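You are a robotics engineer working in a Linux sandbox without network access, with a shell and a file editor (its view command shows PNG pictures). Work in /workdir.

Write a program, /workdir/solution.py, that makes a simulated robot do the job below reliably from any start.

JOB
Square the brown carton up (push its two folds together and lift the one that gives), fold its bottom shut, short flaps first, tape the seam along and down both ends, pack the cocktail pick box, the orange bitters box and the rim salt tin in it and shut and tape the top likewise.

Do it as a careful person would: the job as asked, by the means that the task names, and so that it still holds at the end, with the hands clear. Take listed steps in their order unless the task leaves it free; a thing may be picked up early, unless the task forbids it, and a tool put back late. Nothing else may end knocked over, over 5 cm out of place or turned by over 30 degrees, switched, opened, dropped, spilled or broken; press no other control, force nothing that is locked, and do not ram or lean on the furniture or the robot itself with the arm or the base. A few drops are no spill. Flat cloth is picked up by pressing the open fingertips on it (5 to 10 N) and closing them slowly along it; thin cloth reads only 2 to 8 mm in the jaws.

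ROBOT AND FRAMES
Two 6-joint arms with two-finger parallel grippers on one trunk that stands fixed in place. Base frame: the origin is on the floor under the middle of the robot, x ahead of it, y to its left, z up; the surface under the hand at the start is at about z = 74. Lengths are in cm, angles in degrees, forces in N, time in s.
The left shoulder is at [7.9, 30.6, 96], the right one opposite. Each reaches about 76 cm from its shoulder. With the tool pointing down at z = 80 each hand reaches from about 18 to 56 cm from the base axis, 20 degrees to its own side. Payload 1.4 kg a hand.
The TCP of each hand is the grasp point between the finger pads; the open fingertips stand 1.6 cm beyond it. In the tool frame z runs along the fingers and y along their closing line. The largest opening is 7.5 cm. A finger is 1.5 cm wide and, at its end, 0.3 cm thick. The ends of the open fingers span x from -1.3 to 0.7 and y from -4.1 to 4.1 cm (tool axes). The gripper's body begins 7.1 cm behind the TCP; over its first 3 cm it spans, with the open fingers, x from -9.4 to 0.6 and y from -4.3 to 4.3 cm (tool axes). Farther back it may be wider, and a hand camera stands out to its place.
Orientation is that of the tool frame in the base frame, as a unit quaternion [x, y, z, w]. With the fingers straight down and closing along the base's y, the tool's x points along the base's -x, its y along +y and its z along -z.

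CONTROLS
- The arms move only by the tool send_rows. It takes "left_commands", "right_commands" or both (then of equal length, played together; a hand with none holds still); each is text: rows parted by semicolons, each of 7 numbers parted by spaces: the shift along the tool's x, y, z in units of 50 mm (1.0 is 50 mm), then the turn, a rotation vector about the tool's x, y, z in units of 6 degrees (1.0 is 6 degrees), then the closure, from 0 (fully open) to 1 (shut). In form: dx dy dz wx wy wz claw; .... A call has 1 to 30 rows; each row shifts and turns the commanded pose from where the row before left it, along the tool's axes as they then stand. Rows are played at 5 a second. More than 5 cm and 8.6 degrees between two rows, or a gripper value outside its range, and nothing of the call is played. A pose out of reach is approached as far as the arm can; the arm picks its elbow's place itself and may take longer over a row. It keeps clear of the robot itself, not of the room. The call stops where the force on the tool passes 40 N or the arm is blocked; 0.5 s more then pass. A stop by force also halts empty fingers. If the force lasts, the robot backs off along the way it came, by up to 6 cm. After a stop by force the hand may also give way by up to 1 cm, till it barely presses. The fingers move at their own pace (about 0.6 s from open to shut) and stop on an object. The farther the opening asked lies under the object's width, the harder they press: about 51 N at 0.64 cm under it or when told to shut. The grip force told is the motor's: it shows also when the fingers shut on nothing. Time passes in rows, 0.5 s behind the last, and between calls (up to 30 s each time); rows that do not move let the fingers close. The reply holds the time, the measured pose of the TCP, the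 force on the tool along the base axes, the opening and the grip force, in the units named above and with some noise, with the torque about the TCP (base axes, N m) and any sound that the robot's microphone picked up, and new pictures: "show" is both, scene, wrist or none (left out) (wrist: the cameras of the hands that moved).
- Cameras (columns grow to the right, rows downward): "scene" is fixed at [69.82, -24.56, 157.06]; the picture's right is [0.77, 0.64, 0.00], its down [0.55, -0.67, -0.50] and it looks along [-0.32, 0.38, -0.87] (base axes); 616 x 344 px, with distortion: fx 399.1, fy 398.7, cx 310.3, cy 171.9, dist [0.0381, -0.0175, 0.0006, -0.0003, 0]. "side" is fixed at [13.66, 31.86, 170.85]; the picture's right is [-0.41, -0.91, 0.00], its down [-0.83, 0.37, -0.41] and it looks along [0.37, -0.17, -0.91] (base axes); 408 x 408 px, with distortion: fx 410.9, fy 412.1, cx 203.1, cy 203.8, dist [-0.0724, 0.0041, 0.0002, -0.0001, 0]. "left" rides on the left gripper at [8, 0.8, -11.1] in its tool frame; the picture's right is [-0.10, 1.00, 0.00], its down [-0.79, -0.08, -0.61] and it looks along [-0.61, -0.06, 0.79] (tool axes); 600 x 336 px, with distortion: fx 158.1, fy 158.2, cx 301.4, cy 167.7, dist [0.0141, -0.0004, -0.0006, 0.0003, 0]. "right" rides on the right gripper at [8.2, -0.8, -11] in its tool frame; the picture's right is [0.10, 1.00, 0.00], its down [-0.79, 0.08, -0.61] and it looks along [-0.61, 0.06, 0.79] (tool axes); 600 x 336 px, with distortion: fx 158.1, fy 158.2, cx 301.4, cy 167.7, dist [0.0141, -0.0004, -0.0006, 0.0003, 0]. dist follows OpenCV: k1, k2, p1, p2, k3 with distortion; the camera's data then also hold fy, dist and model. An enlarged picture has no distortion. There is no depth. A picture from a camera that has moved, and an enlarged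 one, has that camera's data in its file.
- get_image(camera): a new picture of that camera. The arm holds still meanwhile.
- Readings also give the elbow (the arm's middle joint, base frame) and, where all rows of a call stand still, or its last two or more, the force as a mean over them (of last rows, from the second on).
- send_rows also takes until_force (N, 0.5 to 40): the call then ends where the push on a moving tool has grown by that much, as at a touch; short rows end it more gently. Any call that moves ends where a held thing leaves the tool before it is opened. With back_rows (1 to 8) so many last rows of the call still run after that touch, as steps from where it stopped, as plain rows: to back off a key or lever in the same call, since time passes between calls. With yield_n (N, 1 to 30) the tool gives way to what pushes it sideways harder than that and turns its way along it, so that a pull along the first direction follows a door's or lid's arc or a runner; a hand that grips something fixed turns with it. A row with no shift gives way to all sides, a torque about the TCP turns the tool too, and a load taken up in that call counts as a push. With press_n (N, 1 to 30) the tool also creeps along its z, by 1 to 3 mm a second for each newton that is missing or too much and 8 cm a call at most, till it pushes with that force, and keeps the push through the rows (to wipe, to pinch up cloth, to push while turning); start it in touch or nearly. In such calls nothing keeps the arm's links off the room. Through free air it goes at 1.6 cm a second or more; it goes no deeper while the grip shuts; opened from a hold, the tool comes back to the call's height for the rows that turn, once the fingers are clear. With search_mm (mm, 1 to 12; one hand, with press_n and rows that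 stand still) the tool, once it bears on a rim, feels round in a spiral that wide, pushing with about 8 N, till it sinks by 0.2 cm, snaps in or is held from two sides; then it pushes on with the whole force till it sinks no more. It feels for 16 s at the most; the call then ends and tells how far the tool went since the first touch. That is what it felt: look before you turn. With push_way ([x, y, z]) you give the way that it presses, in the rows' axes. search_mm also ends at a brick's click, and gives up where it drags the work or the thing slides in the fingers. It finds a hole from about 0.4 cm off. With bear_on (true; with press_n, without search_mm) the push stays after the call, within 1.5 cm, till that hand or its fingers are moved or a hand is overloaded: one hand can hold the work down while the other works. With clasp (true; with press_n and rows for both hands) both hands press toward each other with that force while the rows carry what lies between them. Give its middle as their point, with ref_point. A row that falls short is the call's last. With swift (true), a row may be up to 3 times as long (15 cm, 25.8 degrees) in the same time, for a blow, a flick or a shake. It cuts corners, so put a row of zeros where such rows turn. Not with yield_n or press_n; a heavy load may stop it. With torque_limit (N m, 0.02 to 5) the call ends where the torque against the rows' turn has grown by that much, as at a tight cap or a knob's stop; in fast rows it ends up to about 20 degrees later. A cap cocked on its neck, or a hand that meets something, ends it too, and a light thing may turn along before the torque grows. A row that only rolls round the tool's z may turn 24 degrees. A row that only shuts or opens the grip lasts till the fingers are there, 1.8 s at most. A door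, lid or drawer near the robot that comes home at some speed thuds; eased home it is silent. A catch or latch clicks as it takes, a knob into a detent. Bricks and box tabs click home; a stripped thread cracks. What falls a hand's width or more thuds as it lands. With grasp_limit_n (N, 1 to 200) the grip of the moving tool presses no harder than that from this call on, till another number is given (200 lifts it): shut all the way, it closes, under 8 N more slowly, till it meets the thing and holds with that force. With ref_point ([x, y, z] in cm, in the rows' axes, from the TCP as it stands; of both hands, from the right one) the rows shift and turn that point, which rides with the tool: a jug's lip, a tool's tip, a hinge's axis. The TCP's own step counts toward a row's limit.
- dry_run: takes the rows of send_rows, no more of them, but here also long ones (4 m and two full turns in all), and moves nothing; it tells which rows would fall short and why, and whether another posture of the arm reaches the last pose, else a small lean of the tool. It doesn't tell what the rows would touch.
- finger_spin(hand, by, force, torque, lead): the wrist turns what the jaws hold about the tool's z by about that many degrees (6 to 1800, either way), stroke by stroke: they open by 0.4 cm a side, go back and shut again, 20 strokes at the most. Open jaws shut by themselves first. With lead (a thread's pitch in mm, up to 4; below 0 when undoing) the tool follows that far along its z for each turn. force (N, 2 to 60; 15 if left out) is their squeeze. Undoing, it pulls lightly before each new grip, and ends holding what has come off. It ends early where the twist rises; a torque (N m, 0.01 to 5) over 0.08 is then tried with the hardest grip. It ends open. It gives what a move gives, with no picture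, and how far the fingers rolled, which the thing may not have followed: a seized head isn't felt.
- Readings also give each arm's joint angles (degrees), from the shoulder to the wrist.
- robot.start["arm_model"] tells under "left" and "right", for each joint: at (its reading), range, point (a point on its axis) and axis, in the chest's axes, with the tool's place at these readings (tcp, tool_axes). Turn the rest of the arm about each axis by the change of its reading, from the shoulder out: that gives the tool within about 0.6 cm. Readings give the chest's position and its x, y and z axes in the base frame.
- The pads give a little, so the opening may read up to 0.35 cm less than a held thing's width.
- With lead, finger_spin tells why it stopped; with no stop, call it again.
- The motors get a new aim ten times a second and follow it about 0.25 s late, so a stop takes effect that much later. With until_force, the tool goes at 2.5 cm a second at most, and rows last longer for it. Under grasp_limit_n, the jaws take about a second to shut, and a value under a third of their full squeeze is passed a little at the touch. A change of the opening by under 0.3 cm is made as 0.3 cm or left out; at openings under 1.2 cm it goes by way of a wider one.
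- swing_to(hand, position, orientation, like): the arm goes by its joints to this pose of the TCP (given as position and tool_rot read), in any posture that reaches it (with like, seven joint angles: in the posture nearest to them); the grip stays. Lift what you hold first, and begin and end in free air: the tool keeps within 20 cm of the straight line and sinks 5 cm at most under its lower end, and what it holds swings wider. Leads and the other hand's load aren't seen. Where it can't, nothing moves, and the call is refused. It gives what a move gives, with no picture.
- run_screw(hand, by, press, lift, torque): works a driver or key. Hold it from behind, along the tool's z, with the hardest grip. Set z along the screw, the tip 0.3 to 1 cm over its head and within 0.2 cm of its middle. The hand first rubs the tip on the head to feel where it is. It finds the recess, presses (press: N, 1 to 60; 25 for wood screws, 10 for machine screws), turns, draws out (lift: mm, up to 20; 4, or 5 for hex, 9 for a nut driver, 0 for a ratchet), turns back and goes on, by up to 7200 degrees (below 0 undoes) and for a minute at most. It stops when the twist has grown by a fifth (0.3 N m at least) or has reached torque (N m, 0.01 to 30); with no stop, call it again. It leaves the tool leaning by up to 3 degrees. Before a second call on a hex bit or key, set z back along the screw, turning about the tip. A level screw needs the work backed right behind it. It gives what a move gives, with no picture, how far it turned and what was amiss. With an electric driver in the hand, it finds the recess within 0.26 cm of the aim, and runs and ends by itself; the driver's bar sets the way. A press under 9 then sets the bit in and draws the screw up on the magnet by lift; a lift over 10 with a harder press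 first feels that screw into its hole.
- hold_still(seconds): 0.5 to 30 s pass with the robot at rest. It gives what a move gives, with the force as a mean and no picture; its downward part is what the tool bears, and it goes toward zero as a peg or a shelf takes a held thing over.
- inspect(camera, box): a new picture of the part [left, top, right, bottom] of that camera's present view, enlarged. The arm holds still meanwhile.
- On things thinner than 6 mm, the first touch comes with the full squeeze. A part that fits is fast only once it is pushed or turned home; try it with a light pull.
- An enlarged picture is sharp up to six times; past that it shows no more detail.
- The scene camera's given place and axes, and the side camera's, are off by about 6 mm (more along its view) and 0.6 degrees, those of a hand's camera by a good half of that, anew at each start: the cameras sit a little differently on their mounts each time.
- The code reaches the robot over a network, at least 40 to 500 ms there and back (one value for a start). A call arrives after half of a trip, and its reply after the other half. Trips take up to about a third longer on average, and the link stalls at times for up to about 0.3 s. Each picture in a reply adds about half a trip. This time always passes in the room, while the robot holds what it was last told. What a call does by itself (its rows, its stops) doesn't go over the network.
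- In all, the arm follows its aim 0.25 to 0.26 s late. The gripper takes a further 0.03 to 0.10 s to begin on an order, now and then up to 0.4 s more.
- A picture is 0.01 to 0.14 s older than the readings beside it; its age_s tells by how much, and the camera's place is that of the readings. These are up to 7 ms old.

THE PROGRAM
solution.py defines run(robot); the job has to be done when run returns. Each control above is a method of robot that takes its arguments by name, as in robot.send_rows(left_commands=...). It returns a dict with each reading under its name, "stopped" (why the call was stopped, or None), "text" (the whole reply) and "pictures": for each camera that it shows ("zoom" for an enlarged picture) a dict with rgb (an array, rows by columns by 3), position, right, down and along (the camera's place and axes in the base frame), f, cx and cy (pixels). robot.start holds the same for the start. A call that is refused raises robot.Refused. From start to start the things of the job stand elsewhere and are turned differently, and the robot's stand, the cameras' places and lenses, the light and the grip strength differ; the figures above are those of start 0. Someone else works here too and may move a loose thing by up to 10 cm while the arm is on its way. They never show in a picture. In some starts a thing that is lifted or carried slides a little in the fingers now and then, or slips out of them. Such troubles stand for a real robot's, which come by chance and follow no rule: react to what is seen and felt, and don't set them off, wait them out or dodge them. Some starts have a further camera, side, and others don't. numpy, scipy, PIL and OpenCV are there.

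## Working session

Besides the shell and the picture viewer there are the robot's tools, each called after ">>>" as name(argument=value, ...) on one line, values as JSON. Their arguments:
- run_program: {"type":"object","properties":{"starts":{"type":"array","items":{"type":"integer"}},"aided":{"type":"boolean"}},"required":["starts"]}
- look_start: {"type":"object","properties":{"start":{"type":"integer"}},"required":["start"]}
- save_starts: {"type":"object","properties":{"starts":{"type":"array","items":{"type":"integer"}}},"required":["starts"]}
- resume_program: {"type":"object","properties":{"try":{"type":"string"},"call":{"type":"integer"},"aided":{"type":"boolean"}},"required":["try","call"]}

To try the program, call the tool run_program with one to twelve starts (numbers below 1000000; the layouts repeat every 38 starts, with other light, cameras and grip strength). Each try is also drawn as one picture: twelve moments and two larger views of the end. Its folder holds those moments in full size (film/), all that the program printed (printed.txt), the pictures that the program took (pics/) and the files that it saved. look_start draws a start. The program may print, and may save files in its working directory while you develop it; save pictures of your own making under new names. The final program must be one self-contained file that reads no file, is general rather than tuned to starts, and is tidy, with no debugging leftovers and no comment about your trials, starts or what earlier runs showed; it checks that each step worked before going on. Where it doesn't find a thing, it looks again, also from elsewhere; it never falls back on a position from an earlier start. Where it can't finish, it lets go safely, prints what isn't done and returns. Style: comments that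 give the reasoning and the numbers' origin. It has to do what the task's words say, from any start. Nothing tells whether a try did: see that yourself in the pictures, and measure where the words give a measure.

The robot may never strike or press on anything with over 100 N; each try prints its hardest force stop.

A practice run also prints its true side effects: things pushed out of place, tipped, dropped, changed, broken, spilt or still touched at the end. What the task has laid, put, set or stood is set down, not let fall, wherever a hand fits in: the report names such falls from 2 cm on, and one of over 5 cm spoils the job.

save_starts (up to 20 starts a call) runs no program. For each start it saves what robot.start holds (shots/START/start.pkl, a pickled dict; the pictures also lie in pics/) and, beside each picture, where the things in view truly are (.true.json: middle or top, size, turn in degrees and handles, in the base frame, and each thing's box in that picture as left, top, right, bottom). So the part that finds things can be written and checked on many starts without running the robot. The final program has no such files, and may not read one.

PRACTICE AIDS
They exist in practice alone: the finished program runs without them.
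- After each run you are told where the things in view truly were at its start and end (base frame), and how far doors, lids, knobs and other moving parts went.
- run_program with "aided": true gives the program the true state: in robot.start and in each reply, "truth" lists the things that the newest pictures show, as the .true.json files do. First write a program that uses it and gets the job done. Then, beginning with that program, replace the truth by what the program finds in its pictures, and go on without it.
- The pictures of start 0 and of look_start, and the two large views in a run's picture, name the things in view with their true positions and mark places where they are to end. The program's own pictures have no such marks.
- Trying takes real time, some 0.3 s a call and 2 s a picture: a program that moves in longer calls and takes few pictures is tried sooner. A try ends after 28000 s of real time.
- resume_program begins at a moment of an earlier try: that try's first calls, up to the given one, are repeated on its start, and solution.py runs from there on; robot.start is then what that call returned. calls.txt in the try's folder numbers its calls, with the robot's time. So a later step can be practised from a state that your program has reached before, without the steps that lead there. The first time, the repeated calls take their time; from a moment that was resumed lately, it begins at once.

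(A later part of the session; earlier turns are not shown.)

```bash
cd /workdir/dev; ./S 066
```

```text
066_start2: s0@0 s1@65  163s cpu 22
73 BLOCKED stopped in row 12 (right hand): the force on the tool passed its limit at 44 N (the readings are from after the stop); the commanded pose i
86 BLOCKED stopped in row 10 (right hand): the force on the tool passed its limit at 48 N (the readings are from after the stop); the commanded pose i
99 BLOCKED stopped in row 12 (right hand): the force on the tool passed its limit at 48 N (the readings are from after the stop); the commanded pose i
112 BLOCKED stopped in row 11 (right hand): the force on the tool passed its limit at 54 N (the readings are from after the stop); the commanded pose 
066_start5: s0@0 s1@65 s2@399 s3@416  763s cpu 81
97 BLOCKED stopped in row 14 (right hand): the force on the tool passed its limit at 56 N (the readings are from after the stop); the commanded pose i
135 BLOCKED stopped in row 12 (right hand): the force on the tool passed its limit at 50 N (the readings are from after the stop); the commanded pose 
148 BLOCKED stopped in row 13 (right hand): the force on the tool passed its limit at 54 N (the readings are from after the stop); the commanded pose 
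161 BLOCKED stopped in row 13 (right hand): the force on the tool passed its limit at 64 N (the readings are from after the stop); the commanded pose 
066_start7: s0@0 s1@65  156s cpu 21
76 BLOCKED stopped in row 26 (left hand): the arm was blocked; the commanded pose is now the measured one |C 36.3 9.6 82.9 y -33.0 t 35 W 2 b 0 0 0 0 
105 BLOCKED stopped in row 12 (right hand): the force on the tool passed its limit at 48 N (the readings are from after the stop); the commanded pose 
118 BLOCKED stopped in row 12 (right hand): the force on the tool passed its limit at 49 N (the readings are from after the stop); the commanded pose 
131 BLOCKED stopped in row 11 (right hand): the force on the tool passed its limit at 49 N (the readings are from after the stop); the commanded pose 
066_start8: s0@0 s1@67  151s cpu 23
78 BLOCKED stopped in row 8 (right hand): the held thing left the tool; the commanded pose is now the measured one |C 45.7 -0.2 74.3 y -60.0 t 1 W 2 b
95 BLOCKED stopped in row 16 (left hand): the arm was blocked; the commanded pose is now the measured one |C 40.7 3.3 84.9 y -43.0 t 47 W 2 b 0 1 0 -1
108 MISHAP Trouble('the carton does not look as it should') look:1301 < begin:1370 < slide_clear:1610 < square_up:1622
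115 MISHAP Blocked('stopped in row 14 (left hand): the force on the tool passed its limit at 49 N (the readings are from after the stop); the commande
```

```bash
cd /workdir/dev; ./S 066; ./W 066_start2 65 80; cat ../src/j_square.py
```

```text
066_start2: s0@0 s1@65  163s cpu 22
73 BLOCKED stopped in row 12 (right hand): the force on the tool passed its limit at 44 N (the readings are from after the stop); the commanded pose i
86 BLOCKED stopped in row 10 (right hand): the force on the tool passed its limit at 48 N (the readings are from after the stop); the commanded pose i
99 BLOCKED stopped in row 12 (right hand): the force on the tool passed its limit at 48 N (the readings are from after the stop); the commanded pose i
112 BLOCKED stopped in row 11 (right hand): the force on the tool passed its limit at 54 N (the readings are from after the stop); the commanded pose 
066_start5: s0@0 s1@65 s2@399 s3@416  763s cpu 81
97 BLOCKED stopped in row 14 (right hand): the force on the tool passed its limit at 56 N (the readings are from after the stop); the commanded pose i
135 BLOCKED stopped in row 12 (right hand): the force on the tool passed its limit at 50 N (the readings are from after the stop); the commanded pose 
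148 BLOCKED stopped in row 13 (right hand): the force on the tool passed its limit at 54 N (the readings are from after the stop); the commanded pose 
161 BLOCKED stopped in row 13 (right hand): the force on the tool passed its limit at 64 N (the readings are from after the stop); the commanded pose 
066_start7: s0@0 s1@65  156s cpu 21
76 BLOCKED stopped in row 26 (left hand): the arm was blocked; the commanded pose is now the measured one |C 36.3 9.6 82.9 y -33.0 t 35 W 2 b 0 0 0 0 
105 BLOCKED stopped in row 12 (right hand): the force on the tool passed its limit at 48 N (the readings are from after the stop); the commanded pose 
118 BLOCKED stopped in row 12 (right hand): the force on the tool passed its limit at 49 N (the readings are from after the stop); the commanded pose 
131 BLOCKED stopped in row 11 (right hand): the force on the tool passed its limit at 49 N (the readings are from after the stop); the commanded pose 
066_start8: s0@0 s1@67  151s cpu 23
78 BLOCKED stopped in row 8 (right hand): the held thing left the tool; the commanded pose is now the measured one |C 45.7 -0.2 74.3 y -60.0 t 1 W 2 b
95 BLOCKED stopped in row 16 (left hand): the arm was blocked; the commanded pose is now the measured one |C 40.7 3.3 84.9 y -43.0 t 47 W 2 b 0 1 0 -1
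108 MISHAP Trouble('the carton does not look as it should') look:1301 < begin:1370 < slide_clear:1610 < square_up:1622
115 MISHAP Blocked('stopped in row 14 (left hand): the force on the tool passed its limit at 49 N (the readings are from after the stop); the commande
65 cocktail pick box 0.68
65 rim salt tin 0.47
65 orange bitters box 0.61
65 tape gun 0.77
65 == s1 square the carton up 163s cpu 22
65 square it up 0.66 
73 BLOCKED stopped in row 12 (right hand): the force on the tool passed its limit at 44 N (the readings are from after t
79 look [9.4 1.8 8.9 8.9 2.1 2.2 1.7] [ 0. -0.1] 1.67 0.4 |C 37.1 4.4 74.2 y -74.0 t 0 W 2
79 square it up 0.66 


# ---------------------------------------------------------------- squaring up
# These strokes are laid out on the table under the carton's lower long wall, with y along the
# flat carton. Its left fold lies on the table; the right one stands 0.6 cm off it, and gives.

RIGHT_CREASE = vec(0, -10.5, THICK)
FEELING, RELEASE = 3, 5  # the number of steps in which a squeeze feels for the table, and in which it lets go


def in_the_folds(opening, clear=0):
    """Where the tips sit, as (y, z). Past square, the carton rocks up on its right crease."""
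    left = RIGHT_CREASE + at(rx(max(opening - 90, 0)), 21 * EY) + (0, .4 + clear, .1 + clear)
    right = RIGHT_CREASE + at(rx(-min(opening, 90)), -15 * EY) + (0, -.2 - clear, -.1 + clear / 2)
    return left[1:], right[1:]


@functools.cache
def squeeze(hand, start):
    """Push on the folds, lift the right one, and follow the folds as they near each other.

    The right jaws are ajar at first, so that their fold is caught between them. The creases spring
    back by a third, so the carton is pressed past square, to their stop at 135 degrees.
    """
    if start < 8:
        steps = [(2, 0, (12, z), (-26.2, z)) for z in (3, 0, -.7, .7)] + [(2, 0, (11.4, .7), (-25.8, 1.1))]
        steps += [(2, force, (11.3, 0), (y, 1.1)) for force, y in ((0, -25.4), (1, -23.7), (10, -24.2))]
    else:
        steps = FEELING * [(start, 0, *in_the_folds(start, 2.5))] + [(start, 0, *in_the_folds(start))]
    steps += [(opening, max(3, 10 - opening / 9), *in_the_folds(opening))
              for opening in (10, 20, 35, 50, 70, 90, 105, 120, 135) if opening > start]
    steps += [(135, 12, *in_the_folds(135))] + [(opening, 0, *in_the_folds(opening)) for opening in (135, 120, 105, 90)]
    steps.append((90, 0, *in_the_folds(85, 3)))
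    side = 1 if hand == LEFT else -1
    widths = (hand == RIGHT) * np.interp(np.maximum.accumulate(list(map(first, steps))), (50, 105), (2.5, 0))
    yaw, pitch, tilt, flip = choices(range(-30, 31, 15), range(-45, 46, 15), (33, 42), (0, 180))
    table, tools, scenes, forces = pose(ahead_of_middle(start)) @ inv(LYING), [], [], []
    for (opening, force, *tips), width in zip(steps, widths):
        mine, other = np.array(tips)[::side]
        way, lean = unit(other - mine), tilt + (hand == LEFT) * min(opening, 90) / 12
        tip = mine + (opening > 8) * width / 3 * way  # so far the fold goes in between the jaws
        tools.append(table @ tips_at(0, *tip, rz(yaw) @ ry(pitch) @ rx(-side * lean) @ rz(flip) @ DOWN))
        rocked = pose(RIGHT_CREASE) @ rx(max(opening - 90, 0)) @ pose(-RIGHT_CREASE)
        scenes.append(moved(table @ rocked @ LYING @ pose(-ahead_of_middle(opening)), carton_model(opening)))
        forces.append(force * vec(0, *way) @ LYING[:3, :3])
    return Stroke(table_of(tools), scenes, widths, forces, touching=4, liking=-np.abs(yaw) / 150 - np.abs(pitch) / 150 - side * (tilt - 33) / 100)


def feel_table(bench, plan):
    """Correct a plan by the height at which its fingertips, which touch the table, seem to be."""
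    x, y = choices((-.6, .6), vec(-1, 1) * (bench.rig.opening(plan.hand) / 2 + .3))
    error = lowest(bench.rig.tool(plan.hand), TIP + np.stack([x, y, 0 * x], 1)) + .1 - TABLE  # the links give 1 mm
    note('felt', plan.hand, error, bench.lag(plan), bench.rig.reply[plan.hand + '_ft_force'])
    plan.frames = shift(0, 0, error) @ plan.frames


@functools.cache
def drag():
    """Both open fingertips press on the flat carton, and take it along. They cannot turn it."""
    x, y, yaw, pitch = choices((0, 4, 8), (-4.5, 0, 4.5, 9.5), range(0, 360, 20), (-15, 0, 20, 40))
    heights = np.array([3.5] + 8 * [1.1] + [3.5])
    return Stroke(table_of([inv(LYING) @ tips_at(x, y, z, rz(yaw) @ ry(-pitch) @ DOWN) for z in heights]),
                  len(heights) * [carton_model(2)], 7., np.outer(-12 * (heights < 2), LYING[2, :3]),
                  liking=-np.hypot(x, y) / 50 - np.abs(pitch) / 200)


def opened(bench, frame, opening):
    """The carton's frame once it has opened that far, with its lower wall where it is."""
    return frame @ pose(ahead_of_middle(bench.folds["opening"]) - ahead_of_middle(opening))


def squeezing(bench, frame):
    merit, plans = both_plans(bench, [squeeze(hand, round(bench.folds["opening"])) for hand in HANDS], frame)
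    room = min(gaps(at(opened(bench, frame, opening), edge_points(carton_model(opening))), bench.solids(CARTON) + TRUNK).min()
               for opening in (45, 90))
    return min(merit + sum(plan.liking for plan in plans), room / 1.5), plans


def dragging(bench, start, goal):
    way = between(start, goal, 7)
    if carton_room(bench, way).min() < min(1, carton_room(bench, start) - .1):
        return -1, ()
    return best_plan(bench, drag(), np.concatenate([[start, start], way, [goal]]), most=40)


def slide_clear(bench):
    """Slide the flat carton to where both hands can get at its folds and then stand it up, if they cannot here."""
    squared = copy.copy(bench)
    squared.folds, squared.models = dict(bench.folds), dict(bench.models)
    set_carton(squared, opening=90)
    standing = tipping(squared)

    def judge(frame):
        return min(squeezing(bench, frame)[0], max(standing(opened(bench, frame, 90))[0], ENOUGH + .02))

    for _ in range(3):
        frame = bench.poses[CARTON]
        if (merit := judge(frame)) > FAIR:
            return
        goal, better = best_of(spots(bench, frame, [0]), [judge, lambda goal: dragging(bench, frame, goal)[0]])
        note('slide', merit, better, place(frame), goal is not None and place(goal))
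        if goal is None or better < merit + .15:
            return
        plans = begin(bench, lambda start: dragging(bench, start, goal), "slide it")
        with bench.attempt():
            bench.play(plans, STEPS[:2], speed=4)
            bench.play(plans, STEPS[2:])
        set_carton(bench, plans[0].frames[-1])
        look(bench, alternatives=[dict(frame=frame)])


def square_up(bench):
    seconds = 4
    for _ in range(6):
        if flat := bench.folds["opening"] < 8:
            slide_clear(bench)
        plans = begin(bench, lambda frame: squeezing(bench, frame), "square it up")
        with bench.attempt():
            bench.play(plans, STEPS[:FEELING], speed=3)
            for plan in plans if flat else ():
                feel_table(bench, plan)
            bench.play(plans, STEPS[FEELING:-RELEASE], speed=4)
            bench.rig.robot.hold_still(seconds=seconds)  # the creases set with time
            note(ctruth())
            bench.play(plans, STEPS[-RELEASE:], speed=7)
        look(bench, skew=10, alternatives=[dict(frame=opened(bench, bench.poses[CARTON], opening), opening=opening)
                                           for opening in (85, 20, 40, 55, 70, 100)])
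        if bench.folds["opening"] > 86:
            return
        seconds = min(seconds + 90 - bench.folds["opening"], 30) if bench.folds["opening"] > 70 else seconds
    if bench.folds["opening"] < 80:
        raise Trouble("the carton does not stay square")
```

```bash
cd /workdir; cat src/g_bench.py; wc -l src/*
```

```text
# ---------------------------------------------------------------- the workbench

# Drawn back over their shoulders, the arms hide little of the table.
PARKED = vec(-8, -25, 112, 62, 0, 0)
# The room that a ball likes to have: little at a fingertip, whose place is known best.
ROOM = np.concatenate([np.full((PART_OF < 4).sum(), 2.), np.clip(.3 + .1 * norm(HAND[:, :3] - TIP), 0, 1.5)])
GUARDED = RADII + .7 * (PART_OF < 5)  # the robot stops its links well short of the other arm's
STEPS = np.s_
ENOUGH = .2  # the least share of the room and the leeway it likes with which a move is made
FAIR = .45  # with this share, no better place for the work is looked for


def aligned_to(x, z):
    """The turn that takes a tool's x and z to these directions."""
    return pose(r=np.column_stack([x, np.cross(z, x), z]))


DOWN = aligned_to(-EX, -EZ)


def table_of(steps):
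    """A list over steps of poses over options, as one table [option, step]."""
    return np.stack(np.broadcast_arrays(*steps), -3).reshape(-1, len(steps), 4, 4)


class Stroke:
    """The ways in which a hand might do its part of a step, in the frame of the thing it works on.

    tools[option, step] are the hand's poses, and for each step there is the thing's model, the
    jaws' opening and the force that the point touch exerts. So many balls of each finger as
    touching says may meet the thing and the table. liking ranks options that all have room.
    grasps numbers the options by how the hand holds the thing. With slack, the hand may come that much nearer.
    """

    def __init__(self, tools, scenes, widths=0., forces=(0, 0, 0), touch=TIP, touching=2, liking=0., cargo=NOTHING,
                 grasps=0, slack=0.):
        options, steps = tools.shape[:2]
        self.widths, self.forces = np.zeros(steps) + widths, np.zeros((steps, 3)) + forces
        self.scenes, self.touch, self.cargo, self.slack = scenes, touch, cargo, slack
        self.shy = np.ones(len(RADII) + len(cargo), bool)
        self.shy[len(RADII):] = False
        for finger in (6, 7):
            self.shy[np.flatnonzero(PART_OF == finger)[:touching]] = False
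        mine = np.flatnonzero(PART_OF >= 4)
        merit = np.ones(options)
        for step in np.random.default_rng(0).permutation(steps):
            left = merit > ENOUGH
            room = gaps(at(tools[left, step], hand_balls(self.widths[step])), scenes[step]) - HAND[:, 3] + slack
            through = room.min(1) < -.8  # more than the balls stand out from the real finger
            merit[left] = np.minimum(merit[left], (room / ROOM[mine])[:, self.shy[mine]].min(1)) * ~through
        keep = merit > ENOUGH
        self.tools, self.merit, self.liking = tools[keep], merit[keep], (np.zeros(options) + liking)[keep]
        self.grasps = (np.zeros(options, int) + grasps)[keep]


class Plan:
    """One option of a stroke, for one arm, with the thing in the given frame (or frames, step by step)."""

    def __init__(self, hand, stroke, option, frames, merit, balls):
        self.hand, self.stroke, self.tools, self.merit = hand, stroke, stroke.tools[option], merit
        self.frames, self.grasp = np.broadcast_to(frames, self.tools.shape), stroke.grasps[option]
        self.liking, self.balls, self.radii = stroke.liking[option], balls, np.append(GUARDED, stroke.cargo[:, 3])


def liked(result):
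    merit, plans = result
    return merit + sum(plan.liking for plan in plans)


def best_pair(plans, others):
    """The best two plans, for different hands, that can be played together, and their merit."""
    if len(plans) > len(others):
        merit, pair = best_pair(others, plans)
        return merit, pair[::-1]
    best = -1, -1, ()
    if plans:
        balls = np.array([other.balls for other in others], np.float32)
        merits, likings = np.array([(other.merit, other.liking) for other in others]).T
        for plan in plans:
            hopeful = np.flatnonzero(np.minimum(plan.merit, merits) + plan.liking + likings > best[0] + .02)
            if len(hopeful):
                apart = gap_between(plan.balls, plan.radii, balls[hopeful], others[0].radii).min(1)
                merit = np.minimum(np.minimum(plan.merit, merits[hopeful]), (apart - 1) / 2.5)
                score = np.where(merit > ENOUGH, merit + plan.liking + likings[hopeful], -1)
                if score.max() > best[0]:
                    best = score.max(), merit[score.argmax()], (plan, others[hopeful[score.argmax()]])
    return best[1:]


class Bench:
    """What stands where, and how the hands move among it."""

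    def __init__(self, rig):
        self.rig, self.random = rig, np.random.default_rng(0)
        self.poses, self.models, self.walls, self.off_table = {}, dict(MODELS), [], []
        self.cargo, self.held, self.packed = {hand: NOTHING for hand in HANDS}, {}, {}
        self.folds, self.side, self.homes = dict(opening=2, upper=OPEN, lower=OPEN), 1, {}

    def solids(self, *left_out):
        return [part for name, t in self.poses.items() if name not in left_out for part in moved(t, self.models[name])]

    def body(self, hand):
        return Body(self.rig.arms[hand], self.rig.opening(hand), self.cargo[hand])

    def plans(self, hand, stroke, frames, things=(CARTON,), most=120):
        """The stroke's options that the arm can follow, best first. The things are those it works with."""
        arm = self.rig.arms[hand]
        frames = np.broadcast_to(frames, stroke.tools.shape[1:])
        some = np.unique(np.linspace(0, len(frames) - 1, 6).round().astype(int))
        options = np.arange(len(stroke.tools))
        for step in some[[0, -1]]:
            options = options[arm.leeway(arm.joints(frames[step] @ stroke.tools[options, step])) > 8 * ENOUGH]
        q = arm.joints(frames @ stroke.tools[options])
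        merit = np.minimum(stroke.merit[options], arm.leeway(q).min(1) / 8)
        merit[(np.abs(np.diff(q, axis=1)) > 40).any((1, 2))] = 0
        picks = np.argsort(-merit - stroke.liking[options] - .3 * (options * .618 % 1))  # mixed, so as not to be all alike
        picks = picks[merit[picks] > ENOUGH][:most]
        if not len(picks):
            return []
        q, options = q[picks], options[picks]
        forces = (frames[:, :3, :3] @ stroke.forces[..., None])[..., 0]
        led = q + arm.torques(q, [(6, stroke.touch, forces)]) * (SOFTNESS + arm.flex)
        body = Body(arm, stroke.widths[some], stroke.cargo)
        balls = body.balls(q[:, some])
        room = gaps(balls, self.solids(*things) + self.walls + CEILING)
        room[..., stroke.shy] = np.minimum(room, balls[..., 2] - TABLE)[..., stroke.shy]
        for i in {0, len(some) // 2, len(some) - 1}:
            thing, links = moved(frames[some[i]], stroke.scenes[some[i]]), body.part < 4
            slack = 3 * stroke.slack  # the links' balls are coarser than the hand's
            room[:, i, links] = np.minimum(room[:, i, links], gaps(balls[:, i, links], thing) + slack)
        room = (room - body.radii) / np.append(ROOM, np.ones(len(stroke.cargo)))
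        merit = np.minimum.reduce([merit[picks], (arm.leeway(led).min(1) + 3) / 8, room[..., body.part > 0].min((1, 2)),
                                   own_gap(body, balls).min(1) / 2.5])
        return [Plan(hand, stroke, options[i], frames, merit[i], balls[i])
                for i in np.argsort(-merit - stroke.liking[options]) if merit[i] > ENOUGH]

    def room(self, hand):
        """The function that tells how much room the arm has in a posture."""
        body, other = self.body(hand), self.body(OTHER[hand])
        there, solids = other.balls(self.rig.aim[OTHER[hand]]), self.solids() + self.walls + TABLE_TOP + CEILING

        def room(q):
            balls = body.balls(q)
            return np.minimum.reduce([(gaps(balls, solids) - body.radii)[..., body.part > 0].min(-1), own_gap(body, balls) + 1,
                                      gap_between(balls, body.radii, there, other.radii)])
        return room

    def go(self, hand, goal, speed=22., wanted=3.):
        if np.abs(goal - self.rig.aim[hand]).max() < .05:
            return
        path = route(self.rig.aim[hand], goal, self.room(hand), wanted, self.random)
        if path is None:
            raise Trouble(f"the {hand} arm finds no free way")
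        self.rig.move({hand: np.repeat(path[1:], 2, 0)}, speed)  # a row's pause at each bend

    def grip(self, widths, **options):
        widths = {hand: width for hand, width in widths.items() if abs(width - self.rig.width[hand]) > .01}
        if widths:
            self.rig.move({hand: [self.rig.aim[hand]] for hand in widths}, widths=widths, rest=4, **options)

    def postures(self, plan):
        return self.rig.arms[plan.hand].joints(plan.frames @ plan.tools)

    def lag(self, plan):
        """How far the hand's working point is from where the plan ends."""
        touch = plan.stroke.touch
        return norm(at(self.rig.tool(plan.hand), touch) - at(plan.frames[-1] @ plan.tools[-1], touch))

    def stand_by(self, hand, plan=None):
        """Draw the arm back, out of the plan's way, with its camera toward the carton as far as may be."""
        toward = angle(*(place(self.poses[CARTON]) - MOUNT[hand])[1::-1])
        lean, turn = choices((0, 25, 45), np.arange(0, 130, 10) * (1 if hand == LEFT else -1))
        q = PARKED + np.outer(toward - PARKED[0] + turn, (1, 0, 0, 0, 0, 0)) + np.outer(lean, (0, 1, -.5, 0, 0, 0))
        q = q[self.rig.arms[hand].leeway(q) > 5]
        body, room = self.body(hand), self.room(hand)(q)
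        if plan:
            room = np.minimum(room, gap_between(body.balls(q)[:, None], body.radii, plan.balls, plan.radii).min(1) / 2)
        self.go(hand, q[np.minimum(room, 3.5).argmax()])

    def draw_back(self):
        for hand in 2 * HANDS:  # either may be in the other's way
            with contextlib.suppress(Trouble):
                self.stand_by(hand)

    @contextlib.contextmanager
    def attempt(self):
        """For moves whose outcome is looked at afterward: if one is cut short, the hands draw back."""
        try:
            yield
        except Blocked as reason:
            note('BLOCKED', reason, ctruth())
            self.draw_back()

    def clear_way(self, plan):
        other = self.body(OTHER[plan.hand])
        if gap_between(plan.balls, plan.radii, other.balls(self.rig.aim[other.arm.hand]), other.radii).min() < 5:
            self.stand_by(other.arm.hand, plan)

    def ready(self, *plans):
        """Bring the hands to the beginnings of their plans, and an idle hand out of the way."""
        self.grip({plan.hand: plan.stroke.widths[0] for plan in plans if plan.stroke.widths[0] < self.rig.width[plan.hand]})
        self.clear_way(plans[0])
        for plan in plans:
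            self.go(plan.hand, self.postures(plan)[0])
        self.grip({plan.hand: plan.stroke.widths[0] for plan in plans})

    def play(self, plans, part=STEPS[1:], speed=5., **options):
        """Play that part of the plans' steps."""
        forces = {plan: (plan.frames[:, :3, :3] @ plan.stroke.forces[..., None])[part, :, 0] for plan in plans}
        self.rig.move({plan.hand: self.postures(plan)[part] for plan in plans}, speed,
                      {plan.hand: [(plan.stroke.touch, forces[plan])] for plan in plans},
                      {plan.hand: plan.stroke.widths[part] for plan in plans}, **options)
   126 src/a_geometry.py
   124 src/b_arms.py
   158 src/c_things.py
   224 src/d_seeing.py
    76 src/e_paths.py
   101 src/f_rig.py
   214 src/g_bench.py
   226 src/h_survey.py
   257 src/i_carton.py
   132 src/j_square.py
   158 src/k_fold.py
   174 src/l_handle.py
   142 src/m_tape.py
    86 src/n_pack.py
    44 src/z_job.py
  2242 total
```

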